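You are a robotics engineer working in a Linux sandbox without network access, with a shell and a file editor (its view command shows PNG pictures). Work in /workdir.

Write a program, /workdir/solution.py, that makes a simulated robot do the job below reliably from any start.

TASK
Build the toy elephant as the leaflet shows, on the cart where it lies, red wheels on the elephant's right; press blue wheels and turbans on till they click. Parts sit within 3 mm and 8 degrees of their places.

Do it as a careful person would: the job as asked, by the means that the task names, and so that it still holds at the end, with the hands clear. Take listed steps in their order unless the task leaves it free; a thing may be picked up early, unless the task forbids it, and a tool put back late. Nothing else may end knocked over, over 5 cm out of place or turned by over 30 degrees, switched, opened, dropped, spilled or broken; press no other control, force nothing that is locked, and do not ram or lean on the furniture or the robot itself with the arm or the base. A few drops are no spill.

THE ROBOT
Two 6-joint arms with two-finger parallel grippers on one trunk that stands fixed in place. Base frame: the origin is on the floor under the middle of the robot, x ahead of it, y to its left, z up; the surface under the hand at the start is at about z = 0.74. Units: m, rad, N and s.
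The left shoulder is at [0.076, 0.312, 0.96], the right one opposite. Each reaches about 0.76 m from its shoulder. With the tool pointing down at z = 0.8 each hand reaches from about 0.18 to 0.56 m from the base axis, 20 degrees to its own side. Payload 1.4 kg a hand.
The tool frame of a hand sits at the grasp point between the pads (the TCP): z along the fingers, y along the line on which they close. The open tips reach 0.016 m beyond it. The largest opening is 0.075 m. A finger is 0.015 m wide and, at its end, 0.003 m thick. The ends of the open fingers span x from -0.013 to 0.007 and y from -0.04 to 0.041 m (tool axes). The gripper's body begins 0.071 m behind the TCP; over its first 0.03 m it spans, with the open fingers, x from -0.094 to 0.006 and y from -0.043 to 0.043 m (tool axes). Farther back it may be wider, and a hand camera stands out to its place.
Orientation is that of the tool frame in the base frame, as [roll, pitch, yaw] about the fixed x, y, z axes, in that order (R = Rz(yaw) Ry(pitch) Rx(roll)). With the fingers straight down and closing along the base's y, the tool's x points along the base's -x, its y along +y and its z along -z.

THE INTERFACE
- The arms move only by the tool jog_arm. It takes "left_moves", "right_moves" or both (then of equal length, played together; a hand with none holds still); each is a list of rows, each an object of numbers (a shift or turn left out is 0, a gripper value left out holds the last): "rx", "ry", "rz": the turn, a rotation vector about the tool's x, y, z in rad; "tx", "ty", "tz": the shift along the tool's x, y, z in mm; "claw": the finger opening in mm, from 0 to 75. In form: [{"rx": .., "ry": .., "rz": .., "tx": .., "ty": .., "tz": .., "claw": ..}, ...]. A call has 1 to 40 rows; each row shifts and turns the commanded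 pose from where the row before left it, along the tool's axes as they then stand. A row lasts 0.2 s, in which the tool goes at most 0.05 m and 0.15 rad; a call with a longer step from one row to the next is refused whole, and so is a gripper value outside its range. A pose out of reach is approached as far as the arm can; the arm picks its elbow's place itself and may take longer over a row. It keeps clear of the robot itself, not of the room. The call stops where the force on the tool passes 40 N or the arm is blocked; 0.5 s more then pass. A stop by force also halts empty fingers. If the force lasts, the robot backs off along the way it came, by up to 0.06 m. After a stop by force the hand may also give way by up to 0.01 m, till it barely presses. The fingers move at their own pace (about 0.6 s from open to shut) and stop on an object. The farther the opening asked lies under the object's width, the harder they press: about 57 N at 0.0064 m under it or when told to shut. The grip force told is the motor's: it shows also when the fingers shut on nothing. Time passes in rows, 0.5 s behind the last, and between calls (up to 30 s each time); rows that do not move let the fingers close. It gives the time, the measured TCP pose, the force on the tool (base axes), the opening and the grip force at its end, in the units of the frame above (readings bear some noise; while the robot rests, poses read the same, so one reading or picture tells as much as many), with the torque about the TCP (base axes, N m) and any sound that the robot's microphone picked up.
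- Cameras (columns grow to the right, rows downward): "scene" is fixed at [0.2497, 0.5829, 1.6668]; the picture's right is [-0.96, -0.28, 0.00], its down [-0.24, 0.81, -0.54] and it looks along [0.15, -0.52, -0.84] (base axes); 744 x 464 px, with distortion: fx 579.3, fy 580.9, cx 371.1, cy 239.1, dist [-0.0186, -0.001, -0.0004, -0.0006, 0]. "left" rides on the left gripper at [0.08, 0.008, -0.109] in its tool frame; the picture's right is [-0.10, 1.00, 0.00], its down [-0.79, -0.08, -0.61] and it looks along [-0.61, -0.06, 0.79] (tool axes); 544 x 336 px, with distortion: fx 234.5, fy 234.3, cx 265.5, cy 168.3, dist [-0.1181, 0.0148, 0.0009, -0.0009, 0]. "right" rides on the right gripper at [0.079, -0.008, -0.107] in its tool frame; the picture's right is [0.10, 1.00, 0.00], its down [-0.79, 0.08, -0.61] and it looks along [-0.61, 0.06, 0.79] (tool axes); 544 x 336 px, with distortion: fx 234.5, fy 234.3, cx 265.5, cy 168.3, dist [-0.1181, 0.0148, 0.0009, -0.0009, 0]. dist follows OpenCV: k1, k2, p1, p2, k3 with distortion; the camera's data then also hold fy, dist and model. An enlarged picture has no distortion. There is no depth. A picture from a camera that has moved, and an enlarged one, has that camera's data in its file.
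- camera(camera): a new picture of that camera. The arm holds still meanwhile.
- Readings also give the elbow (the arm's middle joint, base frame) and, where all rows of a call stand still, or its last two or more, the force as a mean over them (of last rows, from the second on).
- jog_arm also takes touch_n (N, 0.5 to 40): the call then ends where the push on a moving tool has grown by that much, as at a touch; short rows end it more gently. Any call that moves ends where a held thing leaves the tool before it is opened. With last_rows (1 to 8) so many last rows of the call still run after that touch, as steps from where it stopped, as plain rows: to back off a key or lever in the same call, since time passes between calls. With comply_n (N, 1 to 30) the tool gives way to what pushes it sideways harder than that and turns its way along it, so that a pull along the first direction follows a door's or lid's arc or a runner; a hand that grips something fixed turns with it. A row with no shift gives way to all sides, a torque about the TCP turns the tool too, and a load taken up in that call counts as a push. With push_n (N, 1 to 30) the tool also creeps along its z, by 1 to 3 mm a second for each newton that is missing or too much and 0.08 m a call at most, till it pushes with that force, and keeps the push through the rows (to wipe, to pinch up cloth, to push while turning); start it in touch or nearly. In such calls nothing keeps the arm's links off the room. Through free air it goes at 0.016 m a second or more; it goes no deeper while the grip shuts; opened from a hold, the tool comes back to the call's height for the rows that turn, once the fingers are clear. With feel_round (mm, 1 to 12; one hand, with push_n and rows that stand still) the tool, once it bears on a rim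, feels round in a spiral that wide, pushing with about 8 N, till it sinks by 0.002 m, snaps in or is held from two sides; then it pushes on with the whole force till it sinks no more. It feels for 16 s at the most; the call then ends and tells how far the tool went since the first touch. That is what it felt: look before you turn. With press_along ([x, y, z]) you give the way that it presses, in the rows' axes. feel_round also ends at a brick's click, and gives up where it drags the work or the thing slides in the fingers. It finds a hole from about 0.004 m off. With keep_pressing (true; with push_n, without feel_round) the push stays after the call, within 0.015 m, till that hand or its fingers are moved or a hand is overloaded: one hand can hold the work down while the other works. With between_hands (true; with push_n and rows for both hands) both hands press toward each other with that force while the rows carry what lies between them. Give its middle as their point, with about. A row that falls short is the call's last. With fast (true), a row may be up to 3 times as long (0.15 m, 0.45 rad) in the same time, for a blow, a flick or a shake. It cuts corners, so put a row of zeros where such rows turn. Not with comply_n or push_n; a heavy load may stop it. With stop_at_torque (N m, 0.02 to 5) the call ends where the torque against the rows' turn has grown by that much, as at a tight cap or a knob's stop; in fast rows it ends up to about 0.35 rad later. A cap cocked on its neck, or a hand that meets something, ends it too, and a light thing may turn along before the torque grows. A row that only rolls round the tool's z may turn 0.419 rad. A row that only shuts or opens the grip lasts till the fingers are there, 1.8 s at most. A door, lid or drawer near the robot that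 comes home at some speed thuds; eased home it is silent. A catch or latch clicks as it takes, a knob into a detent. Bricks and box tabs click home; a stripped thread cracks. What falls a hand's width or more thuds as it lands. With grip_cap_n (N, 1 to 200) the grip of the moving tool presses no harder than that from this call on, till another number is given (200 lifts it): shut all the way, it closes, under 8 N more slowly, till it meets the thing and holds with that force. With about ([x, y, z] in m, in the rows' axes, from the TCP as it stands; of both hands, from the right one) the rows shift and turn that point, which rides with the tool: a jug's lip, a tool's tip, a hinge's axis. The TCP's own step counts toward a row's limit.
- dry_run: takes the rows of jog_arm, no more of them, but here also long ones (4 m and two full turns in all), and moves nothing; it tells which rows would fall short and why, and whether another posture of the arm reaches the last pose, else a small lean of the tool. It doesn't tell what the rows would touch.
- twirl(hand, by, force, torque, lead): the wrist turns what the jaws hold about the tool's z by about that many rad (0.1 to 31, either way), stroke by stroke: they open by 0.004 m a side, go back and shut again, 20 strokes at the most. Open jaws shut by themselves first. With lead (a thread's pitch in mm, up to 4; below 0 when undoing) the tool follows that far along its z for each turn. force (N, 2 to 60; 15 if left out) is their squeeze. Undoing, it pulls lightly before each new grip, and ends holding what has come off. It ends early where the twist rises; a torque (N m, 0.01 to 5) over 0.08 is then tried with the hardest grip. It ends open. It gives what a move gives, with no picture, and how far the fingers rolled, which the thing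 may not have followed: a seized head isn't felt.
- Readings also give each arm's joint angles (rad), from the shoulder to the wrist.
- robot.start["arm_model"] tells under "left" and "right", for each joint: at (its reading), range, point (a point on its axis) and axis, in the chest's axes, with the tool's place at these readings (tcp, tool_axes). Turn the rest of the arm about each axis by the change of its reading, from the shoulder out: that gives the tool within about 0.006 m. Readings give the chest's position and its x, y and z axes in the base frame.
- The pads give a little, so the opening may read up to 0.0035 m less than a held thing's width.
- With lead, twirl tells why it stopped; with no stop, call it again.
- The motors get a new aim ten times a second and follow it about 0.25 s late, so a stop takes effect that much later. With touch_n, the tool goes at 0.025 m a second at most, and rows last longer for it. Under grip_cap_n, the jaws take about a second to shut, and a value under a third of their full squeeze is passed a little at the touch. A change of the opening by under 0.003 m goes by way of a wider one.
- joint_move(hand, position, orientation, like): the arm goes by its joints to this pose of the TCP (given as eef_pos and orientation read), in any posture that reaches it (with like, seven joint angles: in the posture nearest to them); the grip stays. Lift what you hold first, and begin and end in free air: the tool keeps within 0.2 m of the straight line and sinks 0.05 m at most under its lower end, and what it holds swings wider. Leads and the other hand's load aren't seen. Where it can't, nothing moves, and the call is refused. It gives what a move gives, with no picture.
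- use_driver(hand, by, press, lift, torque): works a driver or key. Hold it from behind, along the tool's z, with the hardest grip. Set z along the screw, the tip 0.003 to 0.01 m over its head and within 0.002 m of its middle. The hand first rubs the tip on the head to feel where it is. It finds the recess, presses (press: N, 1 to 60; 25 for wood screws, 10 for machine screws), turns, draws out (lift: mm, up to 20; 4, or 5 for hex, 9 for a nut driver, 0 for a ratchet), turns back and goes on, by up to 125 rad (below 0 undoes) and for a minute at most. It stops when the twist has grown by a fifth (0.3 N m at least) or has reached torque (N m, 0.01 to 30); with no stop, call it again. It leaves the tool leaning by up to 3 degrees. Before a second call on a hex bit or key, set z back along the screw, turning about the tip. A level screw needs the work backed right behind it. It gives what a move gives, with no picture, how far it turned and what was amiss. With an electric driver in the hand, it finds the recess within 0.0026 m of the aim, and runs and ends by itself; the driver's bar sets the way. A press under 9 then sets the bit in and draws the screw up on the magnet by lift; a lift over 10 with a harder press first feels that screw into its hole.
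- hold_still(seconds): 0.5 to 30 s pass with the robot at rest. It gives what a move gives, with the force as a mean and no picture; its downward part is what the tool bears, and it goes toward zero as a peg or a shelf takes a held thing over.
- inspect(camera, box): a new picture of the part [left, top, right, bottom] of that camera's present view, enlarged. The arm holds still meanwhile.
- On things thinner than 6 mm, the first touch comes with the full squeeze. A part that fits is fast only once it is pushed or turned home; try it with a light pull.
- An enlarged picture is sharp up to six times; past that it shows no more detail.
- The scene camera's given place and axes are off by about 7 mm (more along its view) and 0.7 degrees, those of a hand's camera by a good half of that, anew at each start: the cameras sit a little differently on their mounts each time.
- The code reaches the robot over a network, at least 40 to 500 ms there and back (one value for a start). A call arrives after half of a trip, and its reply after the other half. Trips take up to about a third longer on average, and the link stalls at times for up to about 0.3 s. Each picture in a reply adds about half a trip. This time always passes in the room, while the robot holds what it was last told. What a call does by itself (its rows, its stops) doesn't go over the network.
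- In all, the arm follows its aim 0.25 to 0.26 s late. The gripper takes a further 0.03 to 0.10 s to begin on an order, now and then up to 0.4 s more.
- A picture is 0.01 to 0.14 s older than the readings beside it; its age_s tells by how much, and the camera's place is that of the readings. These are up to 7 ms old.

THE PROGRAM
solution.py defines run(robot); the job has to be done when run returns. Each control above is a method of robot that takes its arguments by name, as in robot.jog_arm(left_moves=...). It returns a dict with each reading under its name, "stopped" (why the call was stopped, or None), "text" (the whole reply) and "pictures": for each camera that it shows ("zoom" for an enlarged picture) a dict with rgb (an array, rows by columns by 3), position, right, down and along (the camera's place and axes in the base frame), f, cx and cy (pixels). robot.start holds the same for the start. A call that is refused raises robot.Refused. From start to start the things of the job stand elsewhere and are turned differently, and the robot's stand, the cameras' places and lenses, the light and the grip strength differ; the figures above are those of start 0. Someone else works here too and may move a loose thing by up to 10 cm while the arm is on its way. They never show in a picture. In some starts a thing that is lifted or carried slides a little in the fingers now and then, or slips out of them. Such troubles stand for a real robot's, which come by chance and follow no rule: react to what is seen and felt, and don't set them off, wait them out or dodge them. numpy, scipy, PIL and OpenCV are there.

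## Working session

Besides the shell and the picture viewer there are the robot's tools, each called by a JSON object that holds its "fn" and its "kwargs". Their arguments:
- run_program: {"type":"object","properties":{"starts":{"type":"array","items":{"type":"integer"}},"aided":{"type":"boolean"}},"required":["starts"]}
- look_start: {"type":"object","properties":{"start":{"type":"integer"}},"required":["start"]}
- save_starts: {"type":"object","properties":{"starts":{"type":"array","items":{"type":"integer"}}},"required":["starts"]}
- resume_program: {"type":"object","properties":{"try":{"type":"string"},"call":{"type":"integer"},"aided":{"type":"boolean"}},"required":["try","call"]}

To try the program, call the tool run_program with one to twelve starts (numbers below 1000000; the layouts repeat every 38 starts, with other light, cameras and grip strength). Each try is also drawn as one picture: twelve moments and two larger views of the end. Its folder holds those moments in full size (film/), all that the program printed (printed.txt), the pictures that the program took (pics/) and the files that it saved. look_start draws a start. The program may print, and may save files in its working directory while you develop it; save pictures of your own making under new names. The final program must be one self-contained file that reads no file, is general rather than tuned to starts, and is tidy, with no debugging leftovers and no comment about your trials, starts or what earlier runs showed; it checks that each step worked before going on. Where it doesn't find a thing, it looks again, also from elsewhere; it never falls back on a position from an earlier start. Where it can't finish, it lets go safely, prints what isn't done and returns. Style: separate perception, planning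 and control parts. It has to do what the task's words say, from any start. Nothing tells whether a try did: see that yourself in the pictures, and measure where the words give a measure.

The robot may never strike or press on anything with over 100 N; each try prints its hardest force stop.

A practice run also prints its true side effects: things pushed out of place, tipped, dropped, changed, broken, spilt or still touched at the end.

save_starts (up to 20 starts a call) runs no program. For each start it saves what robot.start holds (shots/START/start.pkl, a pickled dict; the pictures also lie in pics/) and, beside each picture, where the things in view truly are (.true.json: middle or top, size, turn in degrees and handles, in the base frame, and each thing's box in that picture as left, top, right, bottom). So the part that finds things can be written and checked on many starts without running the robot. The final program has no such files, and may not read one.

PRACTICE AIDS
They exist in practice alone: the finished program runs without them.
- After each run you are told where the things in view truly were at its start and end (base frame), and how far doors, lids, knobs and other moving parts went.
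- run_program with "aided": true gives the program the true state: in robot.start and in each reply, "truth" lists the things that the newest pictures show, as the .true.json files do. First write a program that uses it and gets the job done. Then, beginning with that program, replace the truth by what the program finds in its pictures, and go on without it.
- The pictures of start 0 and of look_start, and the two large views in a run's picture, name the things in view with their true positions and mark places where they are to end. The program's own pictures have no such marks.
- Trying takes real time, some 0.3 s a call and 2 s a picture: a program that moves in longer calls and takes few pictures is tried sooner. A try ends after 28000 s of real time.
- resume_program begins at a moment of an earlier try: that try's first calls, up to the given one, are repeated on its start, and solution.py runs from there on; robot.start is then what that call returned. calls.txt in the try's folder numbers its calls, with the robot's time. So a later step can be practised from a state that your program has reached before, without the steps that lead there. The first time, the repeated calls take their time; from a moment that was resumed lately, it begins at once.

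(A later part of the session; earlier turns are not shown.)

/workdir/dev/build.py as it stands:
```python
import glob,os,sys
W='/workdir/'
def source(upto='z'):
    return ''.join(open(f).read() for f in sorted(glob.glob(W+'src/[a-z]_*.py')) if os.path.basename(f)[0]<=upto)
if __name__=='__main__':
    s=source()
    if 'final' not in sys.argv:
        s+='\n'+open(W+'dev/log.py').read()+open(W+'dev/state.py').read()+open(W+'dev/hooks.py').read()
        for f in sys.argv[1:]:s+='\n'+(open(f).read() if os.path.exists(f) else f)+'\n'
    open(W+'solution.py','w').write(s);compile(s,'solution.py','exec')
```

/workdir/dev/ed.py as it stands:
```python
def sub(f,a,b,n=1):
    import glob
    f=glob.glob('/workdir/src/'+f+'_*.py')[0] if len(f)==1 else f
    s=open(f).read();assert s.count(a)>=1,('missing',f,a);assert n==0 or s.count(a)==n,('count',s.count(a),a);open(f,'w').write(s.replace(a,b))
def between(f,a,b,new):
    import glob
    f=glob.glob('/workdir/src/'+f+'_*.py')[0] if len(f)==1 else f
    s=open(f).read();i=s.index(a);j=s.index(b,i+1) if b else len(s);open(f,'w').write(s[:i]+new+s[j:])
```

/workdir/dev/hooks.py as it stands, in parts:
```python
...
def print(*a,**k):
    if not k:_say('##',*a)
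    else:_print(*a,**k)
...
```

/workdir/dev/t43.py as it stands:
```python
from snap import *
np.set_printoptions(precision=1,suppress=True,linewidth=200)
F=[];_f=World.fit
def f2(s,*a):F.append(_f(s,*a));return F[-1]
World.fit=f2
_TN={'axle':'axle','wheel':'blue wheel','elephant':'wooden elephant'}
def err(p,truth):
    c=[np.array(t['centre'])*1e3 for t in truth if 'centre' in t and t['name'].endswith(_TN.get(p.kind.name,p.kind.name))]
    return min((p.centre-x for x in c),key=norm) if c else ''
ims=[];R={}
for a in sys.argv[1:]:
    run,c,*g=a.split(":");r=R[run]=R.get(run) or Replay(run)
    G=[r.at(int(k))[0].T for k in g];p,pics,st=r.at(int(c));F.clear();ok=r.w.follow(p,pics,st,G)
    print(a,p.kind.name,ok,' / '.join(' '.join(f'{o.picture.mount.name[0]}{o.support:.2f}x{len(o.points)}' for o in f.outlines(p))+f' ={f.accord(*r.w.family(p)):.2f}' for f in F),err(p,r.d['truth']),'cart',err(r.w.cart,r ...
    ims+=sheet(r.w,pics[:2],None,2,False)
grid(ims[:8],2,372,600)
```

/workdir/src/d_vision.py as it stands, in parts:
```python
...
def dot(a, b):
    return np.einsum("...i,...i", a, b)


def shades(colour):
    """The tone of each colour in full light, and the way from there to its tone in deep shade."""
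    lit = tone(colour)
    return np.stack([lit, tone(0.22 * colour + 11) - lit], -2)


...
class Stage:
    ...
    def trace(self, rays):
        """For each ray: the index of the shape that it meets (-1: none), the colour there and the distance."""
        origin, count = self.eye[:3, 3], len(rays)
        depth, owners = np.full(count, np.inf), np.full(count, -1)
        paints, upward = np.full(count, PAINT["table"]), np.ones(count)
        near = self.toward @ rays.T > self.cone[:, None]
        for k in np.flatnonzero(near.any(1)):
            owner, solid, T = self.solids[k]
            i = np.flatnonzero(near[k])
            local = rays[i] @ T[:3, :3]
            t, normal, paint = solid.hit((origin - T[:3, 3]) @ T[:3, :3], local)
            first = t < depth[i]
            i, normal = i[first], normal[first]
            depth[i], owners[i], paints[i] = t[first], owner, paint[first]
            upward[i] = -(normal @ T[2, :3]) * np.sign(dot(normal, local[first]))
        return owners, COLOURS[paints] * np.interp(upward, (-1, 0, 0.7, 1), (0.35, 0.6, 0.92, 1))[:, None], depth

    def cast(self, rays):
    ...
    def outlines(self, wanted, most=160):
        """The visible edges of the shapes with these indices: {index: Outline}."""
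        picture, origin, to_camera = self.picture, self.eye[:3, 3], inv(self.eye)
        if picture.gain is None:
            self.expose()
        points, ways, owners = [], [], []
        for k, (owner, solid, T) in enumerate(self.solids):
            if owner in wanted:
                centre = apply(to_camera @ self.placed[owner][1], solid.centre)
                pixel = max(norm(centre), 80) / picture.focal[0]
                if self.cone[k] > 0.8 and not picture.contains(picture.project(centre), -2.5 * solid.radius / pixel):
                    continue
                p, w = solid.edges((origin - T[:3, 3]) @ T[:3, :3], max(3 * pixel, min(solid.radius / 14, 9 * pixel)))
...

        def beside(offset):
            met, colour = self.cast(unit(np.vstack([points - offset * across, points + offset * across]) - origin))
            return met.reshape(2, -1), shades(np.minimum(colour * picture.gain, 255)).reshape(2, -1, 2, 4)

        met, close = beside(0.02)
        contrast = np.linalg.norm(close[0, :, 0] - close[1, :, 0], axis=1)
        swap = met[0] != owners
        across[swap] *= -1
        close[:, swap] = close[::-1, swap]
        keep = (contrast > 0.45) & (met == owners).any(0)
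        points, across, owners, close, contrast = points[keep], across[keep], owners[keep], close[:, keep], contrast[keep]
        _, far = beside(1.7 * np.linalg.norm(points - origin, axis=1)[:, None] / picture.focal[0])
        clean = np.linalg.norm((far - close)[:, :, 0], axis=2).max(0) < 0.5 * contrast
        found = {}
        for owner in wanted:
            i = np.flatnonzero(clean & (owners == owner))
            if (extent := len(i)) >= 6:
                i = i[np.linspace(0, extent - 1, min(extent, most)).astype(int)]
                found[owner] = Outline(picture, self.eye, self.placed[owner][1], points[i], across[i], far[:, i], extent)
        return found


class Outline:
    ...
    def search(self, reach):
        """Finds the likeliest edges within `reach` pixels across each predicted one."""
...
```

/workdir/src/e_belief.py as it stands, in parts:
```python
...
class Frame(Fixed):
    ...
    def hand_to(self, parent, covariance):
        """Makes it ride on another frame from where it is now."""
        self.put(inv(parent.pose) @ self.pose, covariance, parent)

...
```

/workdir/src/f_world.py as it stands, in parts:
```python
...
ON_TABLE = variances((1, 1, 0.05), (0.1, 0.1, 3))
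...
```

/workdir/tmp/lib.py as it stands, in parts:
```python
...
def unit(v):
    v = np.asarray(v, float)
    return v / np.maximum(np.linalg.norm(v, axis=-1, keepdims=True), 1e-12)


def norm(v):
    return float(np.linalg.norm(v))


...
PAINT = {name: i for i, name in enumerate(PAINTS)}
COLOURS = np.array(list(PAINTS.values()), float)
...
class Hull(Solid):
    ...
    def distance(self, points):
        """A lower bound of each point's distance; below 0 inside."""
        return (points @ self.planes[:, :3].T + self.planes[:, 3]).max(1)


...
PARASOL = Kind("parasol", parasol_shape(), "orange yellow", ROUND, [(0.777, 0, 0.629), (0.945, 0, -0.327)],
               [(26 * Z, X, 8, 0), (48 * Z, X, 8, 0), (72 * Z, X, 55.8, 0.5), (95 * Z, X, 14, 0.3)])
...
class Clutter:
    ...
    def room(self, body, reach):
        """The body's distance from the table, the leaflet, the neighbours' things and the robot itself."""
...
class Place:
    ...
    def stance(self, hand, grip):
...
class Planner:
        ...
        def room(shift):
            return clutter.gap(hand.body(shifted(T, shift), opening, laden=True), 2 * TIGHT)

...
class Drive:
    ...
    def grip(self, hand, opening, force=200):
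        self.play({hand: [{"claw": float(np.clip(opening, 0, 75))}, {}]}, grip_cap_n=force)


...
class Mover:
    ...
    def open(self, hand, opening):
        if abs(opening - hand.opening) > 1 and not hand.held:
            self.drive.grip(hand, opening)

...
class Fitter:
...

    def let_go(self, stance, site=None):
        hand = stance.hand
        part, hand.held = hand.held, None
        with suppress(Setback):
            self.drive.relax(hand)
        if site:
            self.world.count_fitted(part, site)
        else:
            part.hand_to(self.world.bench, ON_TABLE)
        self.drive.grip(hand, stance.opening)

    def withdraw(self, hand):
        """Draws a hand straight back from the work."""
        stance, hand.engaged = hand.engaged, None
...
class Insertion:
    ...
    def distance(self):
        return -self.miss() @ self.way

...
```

```bash
cd /workdir && cat > dev/t83.py <<'EOF'
import re,glob,numpy as np
def acc(t):
    s=[(n/(n+30),u) for _,u,n in t];return sum(a*np.sqrt(u) for a,u in s)/max(sum(a for a,_ in s),.01)
cnt=lambda t:sum(n for *_,n in t)
for f in sorted(glob.glob('/workdir/runs/03[279]_*/trace.txt')):
    prev=None;out=[]
    for l in open(f):
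        m=re.match(r'\[(\d+)\]\s+follow -> (\w+) (\w+) (.*?) err',l)
        if not m:continue
        tr=[[(c,float(u),int(n)) for c,u,n in re.findall(r'([lrs])([\d.]+)x(\d+)',p)] for p in m[4].split('/')]
        ih=re.search(r'inhand\[(.*?)\]\[(.*?)\]',l);ih=np.r_[np.array(ih[1].split(),float),30*np.array(ih[2].split(','),float)] if ih else None
        if ih is not None and prev is not None and (d:=np.linalg.norm(ih-prev))>2.5:
            out.append(f"{m[1]}{m[2]} {d:.0f}mm "+'/'.join(f'{acc(t):.2f}'[1:] for t in tr[:3]))
        if ih is not None or m[2]!='axle':prev=ih
    if out:print(f.split('/')[-2][1:].replace('start',''),'; '.join(out))
EOF
python dev/t83.py | cut -c1-260
```

```text
32_190 790guard 4mm .70/.69/.76
32_192 313ears 3mm .80/.83
32_193 313elephant 5mm .59/.85
32_194 274wheel 8mm .77/.82; 277wheel 7mm .82/.73/.82; 281wheel 8mm .79/.81; 290wheel 8mm .86/.80/.85; 342wheel 8mm .75/.82; 347wheel 8mm .82/.73/.82; 351wheel 7mm .77/.80; 354wheel 7mm .82/.72/.73
32_195 839guard 4mm .68/.73/.71
32_196 783guard 5mm .74/.92; 787guard 5mm .71/.64/.64
32_199 113axle 3mm .94/.92; 463rider 4mm .79/.83; 467rider 4mm .89/.86/.88
32_204 326elephant 13mm .72/.86; 330elephant 5mm .66/.80/.87; 390ears 5mm .46/.82; 397ears 3mm .83/.84/.84; 419ears 4mm .82/.77/.84
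37_199 113axle 3mm .94/.93
37_200 890guard 5mm .75/.81
37_201 368ears 5mm .80/.87; 372ears 7mm .83/.83/.83; 832guard 5mm .73/.84; 837guard 6mm .75/.73/.71; 842guard 6mm .73/.84; 850guard 6mm .85/.77/.78; 852guard 4mm .84/.91; 857guard 4mm .90/.77/.88; 906guard 6mm .68/.89; 909guard 6mm .71/.80; 921guard 6mm .73/.7
37_203 899guard 8mm .71/.85; 903guard 8mm .72/.61/.72
37_206 454rider 6mm .71/.74/.84
37_208 129axle 3mm .90/.88
37_233 563rider 5mm .78/.90; 567rider 5mm .85/.81/.85
39_242 263wheel 6mm .74/.89; 268wheel 6mm .81/.82/.83; 385ears 14mm .60/.74/.73; 390ears 5mm .41/.84/.83; 400ears 4mm .60/.72/.74; 404ears 4mm .87/.76/.86
39_246 802guard 4mm .80/.85/.87; 821guard 4mm .70/.69/.72; 834guard 4mm .71/.73/.72
39_266 765guard 4mm .71/.90; 769guard 4mm .75/.70/.71
39_267 589turban 4mm .88/.88/.89
39_268 344ears 5mm .82/.88; 349ears 5mm .83/.83/.80
39_272 709guard 5mm .69/.92; 713guard 5mm .77/.74/.74
39_273 767guard 4mm .69/.91; 771guard 5mm .74/.71/.69
```

```bash
cd /workdir && cp -r src tmp/src_039b && cat > tmp/e.py <<'EOF'
from ed import *
sub('d','''        """For each ray: the index of the shape that it meets (-1: none), the colour there and the distance."""''',
'''        """For each ray: the index of the shape that it meets (-1: none), its colour, its distance and how squarely."""''')
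sub('d','''        paints, upward = np.full(count, PAINT["table"]), np.ones(count)
''','''        paints, upward, facing = np.full(count, PAINT["table"]), np.ones(count), np.ones(count)
''')
sub('d','''            depth[i], owners[i], paints[i] = t[first], owner, paint[first]
            upward[i] = -(normal @ T[2, :3]) * np.sign(dot(normal, local[first]))
        return owners, COLOURS[paints] * np.interp(upward, (-1, 0, 0.7, 1), (0.35, 0.6, 0.92, 1))[:, None], depth
''','''            depth[i], owners[i], paints[i], facing[i] = t[first], owner, paint[first], dot(normal, local[first])
            upward[i] = -(normal @ T[2, :3]) * np.sign(facing[i])
        light = np.interp(upward, (-1, 0, 0.7, 1), (0.35, 0.6, 0.92, 1))
        return owners, COLOURS[paints] * light[:, None], depth, np.abs(facing)
''')
sub('d','''        """The visible edges of the shapes with these indices: {index: Outline}."""''','''        """The visible edges of the shapes with these indices: {index: Outline}.

        Faces seen at a grazing angle are left out, since their paint mirrors the room.
        """''')
between('d','''        def beside(offset):''','''        found = {}
''','''        def beside(offset):
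            met, colour, _, facing = self.trace(unit(np.vstack([points - offset * across, points + offset * across]) - origin))
            return met.reshape(2, -1), shades(np.minimum(colour * picture.gain, 255)).reshape(2, -1, 2, 4), facing.reshape(2, -1)

        met, close, facing = beside(0.02)
        contrast = np.linalg.norm(close[0, :, 0] - close[1, :, 0], axis=1)
        swap = met[0] != owners
        across[swap] *= -1
        close[:, swap], facing[:, swap] = close[::-1, swap], facing[::-1, swap]
        keep = (contrast > 0.45) & (met == owners).any(0)
        points, across, owners, close, contrast = points[keep], across[keep], owners[keep], close[:, keep], contrast[keep]
        _, far, far_facing = beside(1.7 * np.linalg.norm(points - origin, axis=1)[:, None] / picture.focal[0])
        grazed = (far_facing < np.minimum(0.25, facing[:, keep] + 0.05)).any(0)
        clean = ~grazed & (np.linalg.norm((far - close)[:, :, 0], axis=2).max(0) < 0.5 * contrast)
''')
sub('j','''            part.hand_to(self.world.bench, ON_TABLE)
        self.drive.grip(hand, stance.opening)
''','''            part.hand_to(self.world.bench, ON_TABLE)
        if site and site.kind is PARASOL and stance.opening > stance.grip.width + 6:
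            self.drive.grip(hand, stance.grip.width + 2.5)
        self.drive.grip(hand, stance.opening)
''')
sub('j','''    def let_go(self, stance, site=None):
''','''    def let_go(self, stance, site=None):
        """Opens the fingers. They fence the parasol in for a moment, so that it doesn't rock over in its hole."""
''')
EOF
PYTHONPATH=dev python tmp/e.py; cd dev; cat t48.py | head -30; python t43.py 039_start270:234 039_start270:251 039_start270:268 032_start194:274 039_start245:1199 039_start242:263 039_start266:765 039_start272:709 039_start273:767 039_start246:802 039_start246:821 039_start268:344 037_start203:899 037_start233:563 037_start201:906 037_start201:368 039_start267:589| cut -c1-200
```

```text
from t13 import *
def random_world(seed):
    rng=np.random.default_rng(seed);n=int(rng.integers(20));w=true_world(n);B=w.bench.pose
    if not os.path.exists('/workdir/dev/poses.pkl'):
        pickle.dump([[apply(p.T,p.kind.centre) for p in true_world(k).parts] for k in range(20)],open('/workdir/dev/poses.pkl','wb'))
    poses=pickle.load(open('/workdir/dev/poses.pkl','rb'))
    loose=[p for p in w.parts if w.lies_loose(p)]
    for p in loose:p.known=False
    moved=loose[rng.integers(len(loose))]
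    for p in loose:
        cl=Clutter(w);tree=cKDTree(cl.points[:,:2])
        while True:
            c=poses[rng.integers(20)][w.parts.index(p)][:2]+rng.normal(0,18,2)
            at=apply(B,(*c,0));r=min(norm(at[:2]-h.kinematics.base[:2]) for h in w.hands.values())
            if not 190<r<590 or at[0]<225 or at[0]>640:continue
            if p is moved:c=c+rng.uniform(40,100)*unit(rng.normal(size=2))
            p.T=pose((*c,0),rz(rng.uniform(0,7)))@p.kind.rests[0][0];pts=apply(p.pose,p.points)
            if tree.query(pts[:,:2])[0].min()>4 and pts[:,0].min()>195 and cl.room(Body([(p.kind.hulls,shifted(p.pose,5*Z))]),3)>2:break
        p.known=True
    return w
if __name__=='__main__':
    for s in range(int(sys.argv[1]),int(sys.argv[2])):plan_all(random_world(s),s)
039_start270:234 wheel True r0.87x50 r0.82x41 =0.92 / r0.86x50 r0.86x41 =0.93 / r0.86x50 r0.86x41 =0.93  cart  [ -35.1 -149.8   27.4]
039_start270:251 wheel True r0.53x46 r0.77x46 =0.80 / r0.65x47 r0.89x38 =0.87 / r0.86x49 r0.91x40 =0.94  cart  [ -34.9 -150.1   27.4]
039_start270:268 wheel True r0.83x46 r0.87x36 =0.92 / r0.84x46 r0.86x37 =0.92 / r0.83x48 r0.86x39 =0.92  cart  [ -35.  -149.7   27.6]
032_start194:274 wheel True r0.77x44 =0.87 / r0.79x44 =0.89  cart  [ 4.4  0.2 14.1]
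039_start245:1199 axle True l0.63x25 l0.78x36 =0.89 / l0.54x24 l0.80x34 =0.88  cart  [-79.5  36.1  26.9]
039_start242:263 wheel True r0.78x37 =0.88 / r0.83x38 =0.91  cart  [ 3.1  0.2 14. ]
039_start266:765 guard True r0.92x20 =0.96 / r0.93x18 =0.97  cart  [-7.  -0.1 29.6]
039_start272:709 guard True r0.86x19 =0.93 / r0.86x17 =0.93  cart  [-6.1  0.1 30. ]
039_start273:767 guard True r0.82x17 =0.91 / r0.85x11 =0.92  cart  [-6.5  0.  29.9]
039_start246:802 guard True r0.89x10 l0.32x7 =0.78 / r0.88x9 l0.41x7 =0.81  cart  [-8.9  0.3 28.4]
039_start246:821 guard True r0.85x18 l0.60x37 l0.36x16 =0.77 / r0.92x14 l0.64x38 l0.43x14 =0.80 / l0.36x13 r0.92x16 l0.63x34 =0.79  cart  [-5.9 -0.1 29.1]
039_start268:344 ears True r0.79x27 =0.89 / r0.79x23 =0.89  cart  [-22.2   0.1  50.8]
037_start203:899 guard True r0.67x34 =0.82 / r0.88x23 =0.94  cart  [-3.3 -0.3 31.8]
037_start233:563 rider True r0.85x27 =0.92 / r0.84x25 =0.92  cart  [-6.2 -0.  29.2]
037_start201:906 guard True l0.90x12 r0.30x55 r0.41x24 =0.66 / l0.74x30 r0.85x57 r0.80x25 =0.90  cart  [-3.3 -0.1 30. ]
037_start201:368 ears True r0.77x27 =0.88 / r0.74x21 =0.86  cart  [-22.8  -0.2  50.8]
039_start267:589 turban True l0.81x159 r0.82x104 r0.72x11 =0.89 / l0.81x160 r0.84x100 r0.79x13 =0.91  cart  [ 4.6 -0.1 19. ]
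```

```bash
cd /workdir && cat > tmp/e.py <<'EOF'
from ed import *
between('d','''        def beside(offset):''','''        found = {}
''','''        def beside(offset, i=slice(None)):
            sides = np.vstack([points[i] - offset * across[i], points[i] + offset * across[i]])
            met, colour, _, facing = self.trace(unit(sides - origin))
            tones = shades(np.minimum(colour * picture.gain, 255)).reshape(2, -1, 2, 4)
            return met.reshape(2, -1), tones, facing.reshape(2, -1) < 0.25

        met, close, _ = beside(0.02)
        contrast = np.linalg.norm(close[0, :, 0] - close[1, :, 0], axis=1)
        swap = met[0] != owners
        across[swap] *= -1
        close[:, swap] = close[::-1, swap]
        keep = (contrast > 0.45) & (met == owners).any(0)
        points, across, owners, close, contrast = points[keep], across[keep], owners[keep], close[:, keep], contrast[keep]
        _, far, grazed = beside(1.7 * np.linalg.norm(points - origin, axis=1)[:, None] / picture.focal[0])
        clean = np.linalg.norm((far - close)[:, :, 0], axis=2).max(0) < 0.5 * contrast
        suspect = np.flatnonzero(clean & grazed.any(0))
        if len(suspect):
            clean[suspect] = ~(beside(1, suspect)[2] & grazed[:, suspect]).any(0)
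''')
EOF
PYTHONPATH=dev python tmp/e.py; cd dev; python t43.py 039_start246:802 039_start246:821 037_start203:899 039_start270:234 039_start270:251 039_start270:268 032_start194:274 039_start245:1199 039_start242:263 039_start266:765 039_start272:709 039_start273:767 039_start268:344  037_start233:563 037_start201:906 037_start201:368 | cut -c1-200
```

```text
039_start246:802 guard True r0.91x22 l0.32x7 =0.83 / r0.91x22 l0.36x7 =0.85  cart  [-9.   0.3 28.6]
039_start246:821 guard True r0.92x23 l0.60x37 l0.36x16 =0.79 / r0.91x24 l0.60x36 l0.39x17 =0.79 / l0.36x13 r0.92x24 l0.62x35 =0.80  cart  [-5.8 -0.1 29.1]
037_start203:899 guard True r0.77x37 =0.88 / r0.88x32 =0.94  cart  [-3.3 -0.3 31.8]
039_start270:234 wheel True r0.88x50 r0.83x41 =0.92 / r0.86x50 r0.88x41 =0.93 / r0.88x50 r0.89x41 =0.94  cart  [ -35.1 -149.8   27.4]
039_start270:251 wheel True r0.58x47 r0.73x48 =0.81 / r0.70x43 r0.81x43 =0.87 / r0.87x49 r0.91x46 =0.94  cart  [ -34.9 -150.2   27.2]
039_start270:268 wheel True r0.85x44 r0.87x39 =0.93 / r0.86x44 r0.85x39 =0.93 / r0.86x46 r0.86x40 =0.93  cart  [ -35.  -149.7   27.6]
032_start194:274 wheel True r0.79x44 =0.89 / r0.79x44 =0.89  cart  [ 4.4  0.2 14.1]
039_start245:1199 axle True l0.64x23 l0.80x36 =0.89 / l0.49x20 l0.68x26 =0.85  cart  [-79.4  36.   26.9]
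039_start242:263 wheel True r0.81x37 =0.90 / r0.79x41 =0.89  cart  [ 4.8  0.1 12.3]
039_start266:765 guard True r0.92x26 =0.96 / r0.93x22 =0.96  cart  [-7.  -0.1 29.7]
039_start272:709 guard True r0.93x26 =0.97 / r0.93x26 =0.96  cart  [-6.   0.1 30. ]
039_start273:767 guard True r0.88x26 =0.94 / r0.89x28 =0.94  cart  [-6.5  0.1 29.9]
039_start268:344 ears True r0.79x30 =0.89 / r0.82x26 =0.91  cart  [-22.2   0.1  50.8]
037_start233:563 rider True r0.90x33 =0.95 / r0.91x31 =0.95  cart  [-6.2 -0.  29.2]
037_start201:906 guard True l0.89x25 r0.31x59 r0.43x24 =0.69 / l0.89x35 r0.85x58 r0.85x24 =0.93  cart  [-3.2 -0.2 29.9]
037_start201:368 ears True r0.78x29 =0.88 / r0.75x27 =0.87  cart  [-22.8  -0.2  50.8]
```

View /workdir/tmp/v.png

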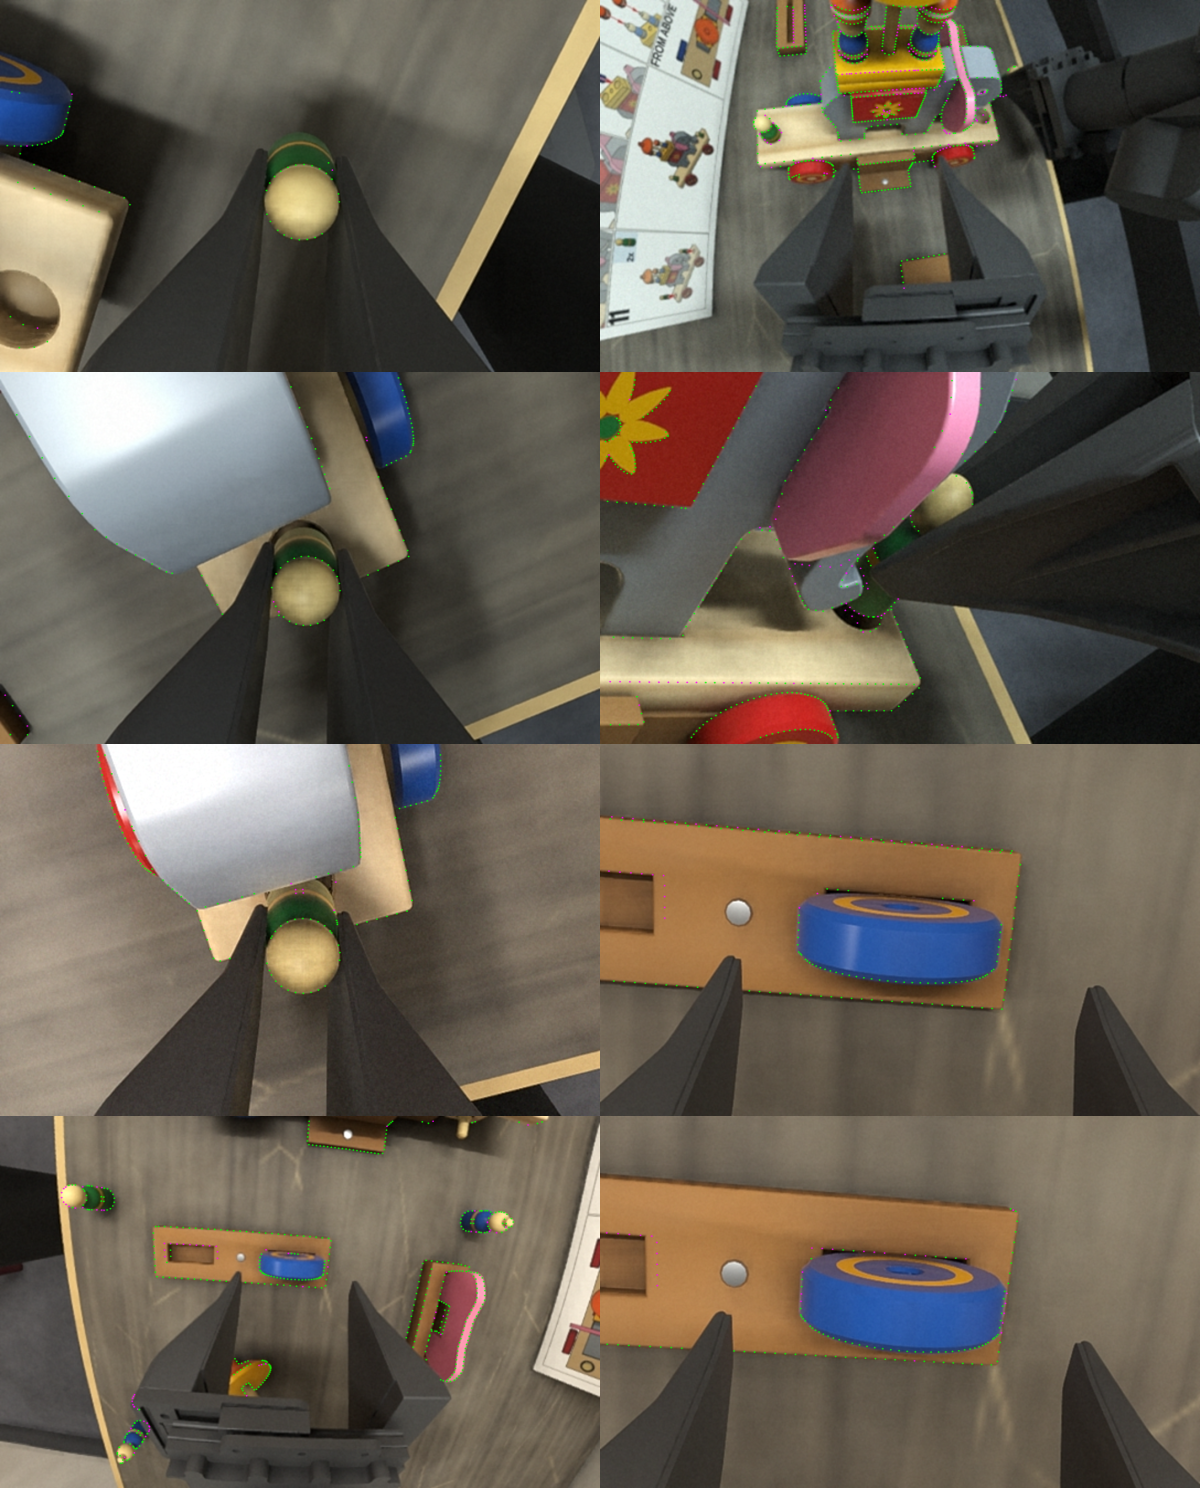

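```bash
cd /workdir && wc -l src/* && ls runs | tail -30 && df -h . | tail -1
```

```text
   189 src/a_geometry.py
   219 src/b_solids.py
   256 src/c_shapes.py
   292 src/d_vision.py
   260 src/e_belief.py
   431 src/f_world.py
   594 src/g_plan.py
   150 src/h_control.py
   166 src/i_lookout.py
   328 src/j_fitter.py
   153 src/k_builder.py
  3038 total
037_start201
037_start202
037_start203
037_start205
037_start206
037_start208
037_start209
037_start232
037_start233
037_start237
038_start193
038_start195
038_start196
038_start200
038_start201
038_start203
038_start209
038_start233
039_start242
039_start243
039_start245
039_start246
039_start266
039_start267
039_start268
039_start269
039_start270
039_start272
039_start273
039_start274
/dev/vda        252G   22G   60G  27% /
```

```bash
cd /workdir && diff -r tmp/src_039b src | head -250
```

```text
diff -r tmp/src_039b/d_vision.py src/d_vision.py
107c107
<         """For each ray: the index of the shape that it meets (-1: none), the colour there and the distance."""
---
>         """For each ray: the index of the shape that it meets (-1: none), its colour, its distance and how squarely."""
110c110
<         paints, upward = np.full(count, PAINT["table"]), np.ones(count)
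---
>         paints, upward, facing = np.full(count, PAINT["table"]), np.ones(count), np.ones(count)
119,121c119,122
<             depth[i], owners[i], paints[i] = t[first], owner, paint[first]
<             upward[i] = -(normal @ T[2, :3]) * np.sign(dot(normal, local[first]))
<         return owners, COLOURS[paints] * np.interp(upward, (-1, 0, 0.7, 1), (0.35, 0.6, 0.92, 1))[:, None], depth
---
>             depth[i], owners[i], paints[i], facing[i] = t[first], owner, paint[first], dot(normal, local[first])
>             upward[i] = -(normal @ T[2, :3]) * np.sign(facing[i])
>         light = np.interp(upward, (-1, 0, 0.7, 1), (0.35, 0.6, 0.92, 1))
>         return owners, COLOURS[paints] * light[:, None], depth, np.abs(facing)
145c146,149
<         """The visible edges of the shapes with these indices: {index: Outline}."""
---
>         """The visible edges of the shapes with these indices: {index: Outline}.
> 
>         Faces seen at a grazing angle are left out, since their paint mirrors the room.
>         """
167,169c171,175
<         def beside(offset):
<             met, colour = self.cast(unit(np.vstack([points - offset * across, points + offset * across]) - origin))
<             return met.reshape(2, -1), shades(np.minimum(colour * picture.gain, 255)).reshape(2, -1, 2, 4)
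---
>         def beside(offset, i=slice(None)):
>             sides = np.vstack([points[i] - offset * across[i], points[i] + offset * across[i]])
>             met, colour, _, facing = self.trace(unit(sides - origin))
>             tones = shades(np.minimum(colour * picture.gain, 255)).reshape(2, -1, 2, 4)
>             return met.reshape(2, -1), tones, facing.reshape(2, -1) < 0.25
171c177
<         met, close = beside(0.02)
---
>         met, close, _ = beside(0.02)
178c184
<         _, far = beside(1.7 * np.linalg.norm(points - origin, axis=1)[:, None] / picture.focal[0])
---
>         _, far, grazed = beside(1.7 * np.linalg.norm(points - origin, axis=1)[:, None] / picture.focal[0])
179a186,188
>         suspect = np.flatnonzero(clean & grazed.any(0))
>         if len(suspect):
>             clean[suspect] = ~(beside(1, suspect)[2] & grazed[:, suspect]).any(0)
diff -r tmp/src_039b/j_fitter.py src/j_fitter.py
114a115
>         """Opens the fingers. They fence the parasol in for a moment, so that it doesn't rock over in its hole."""
122a124,125
>         if site and site.kind is PARASOL and stance.opening > stance.grip.width + 6:
>             self.drive.grip(hand, stance.grip.width + 2.5)
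```

```bash
cd /workdir && cp solution.py tmp/solution_039.py && python dev/build.py && time python dev/smoke.py 3 2>&1 | tail -15
```

```text
[997] ## The elephant is built.
106s
real	1m46.787s
user	1m46.535s
sys	0m0.235s
```

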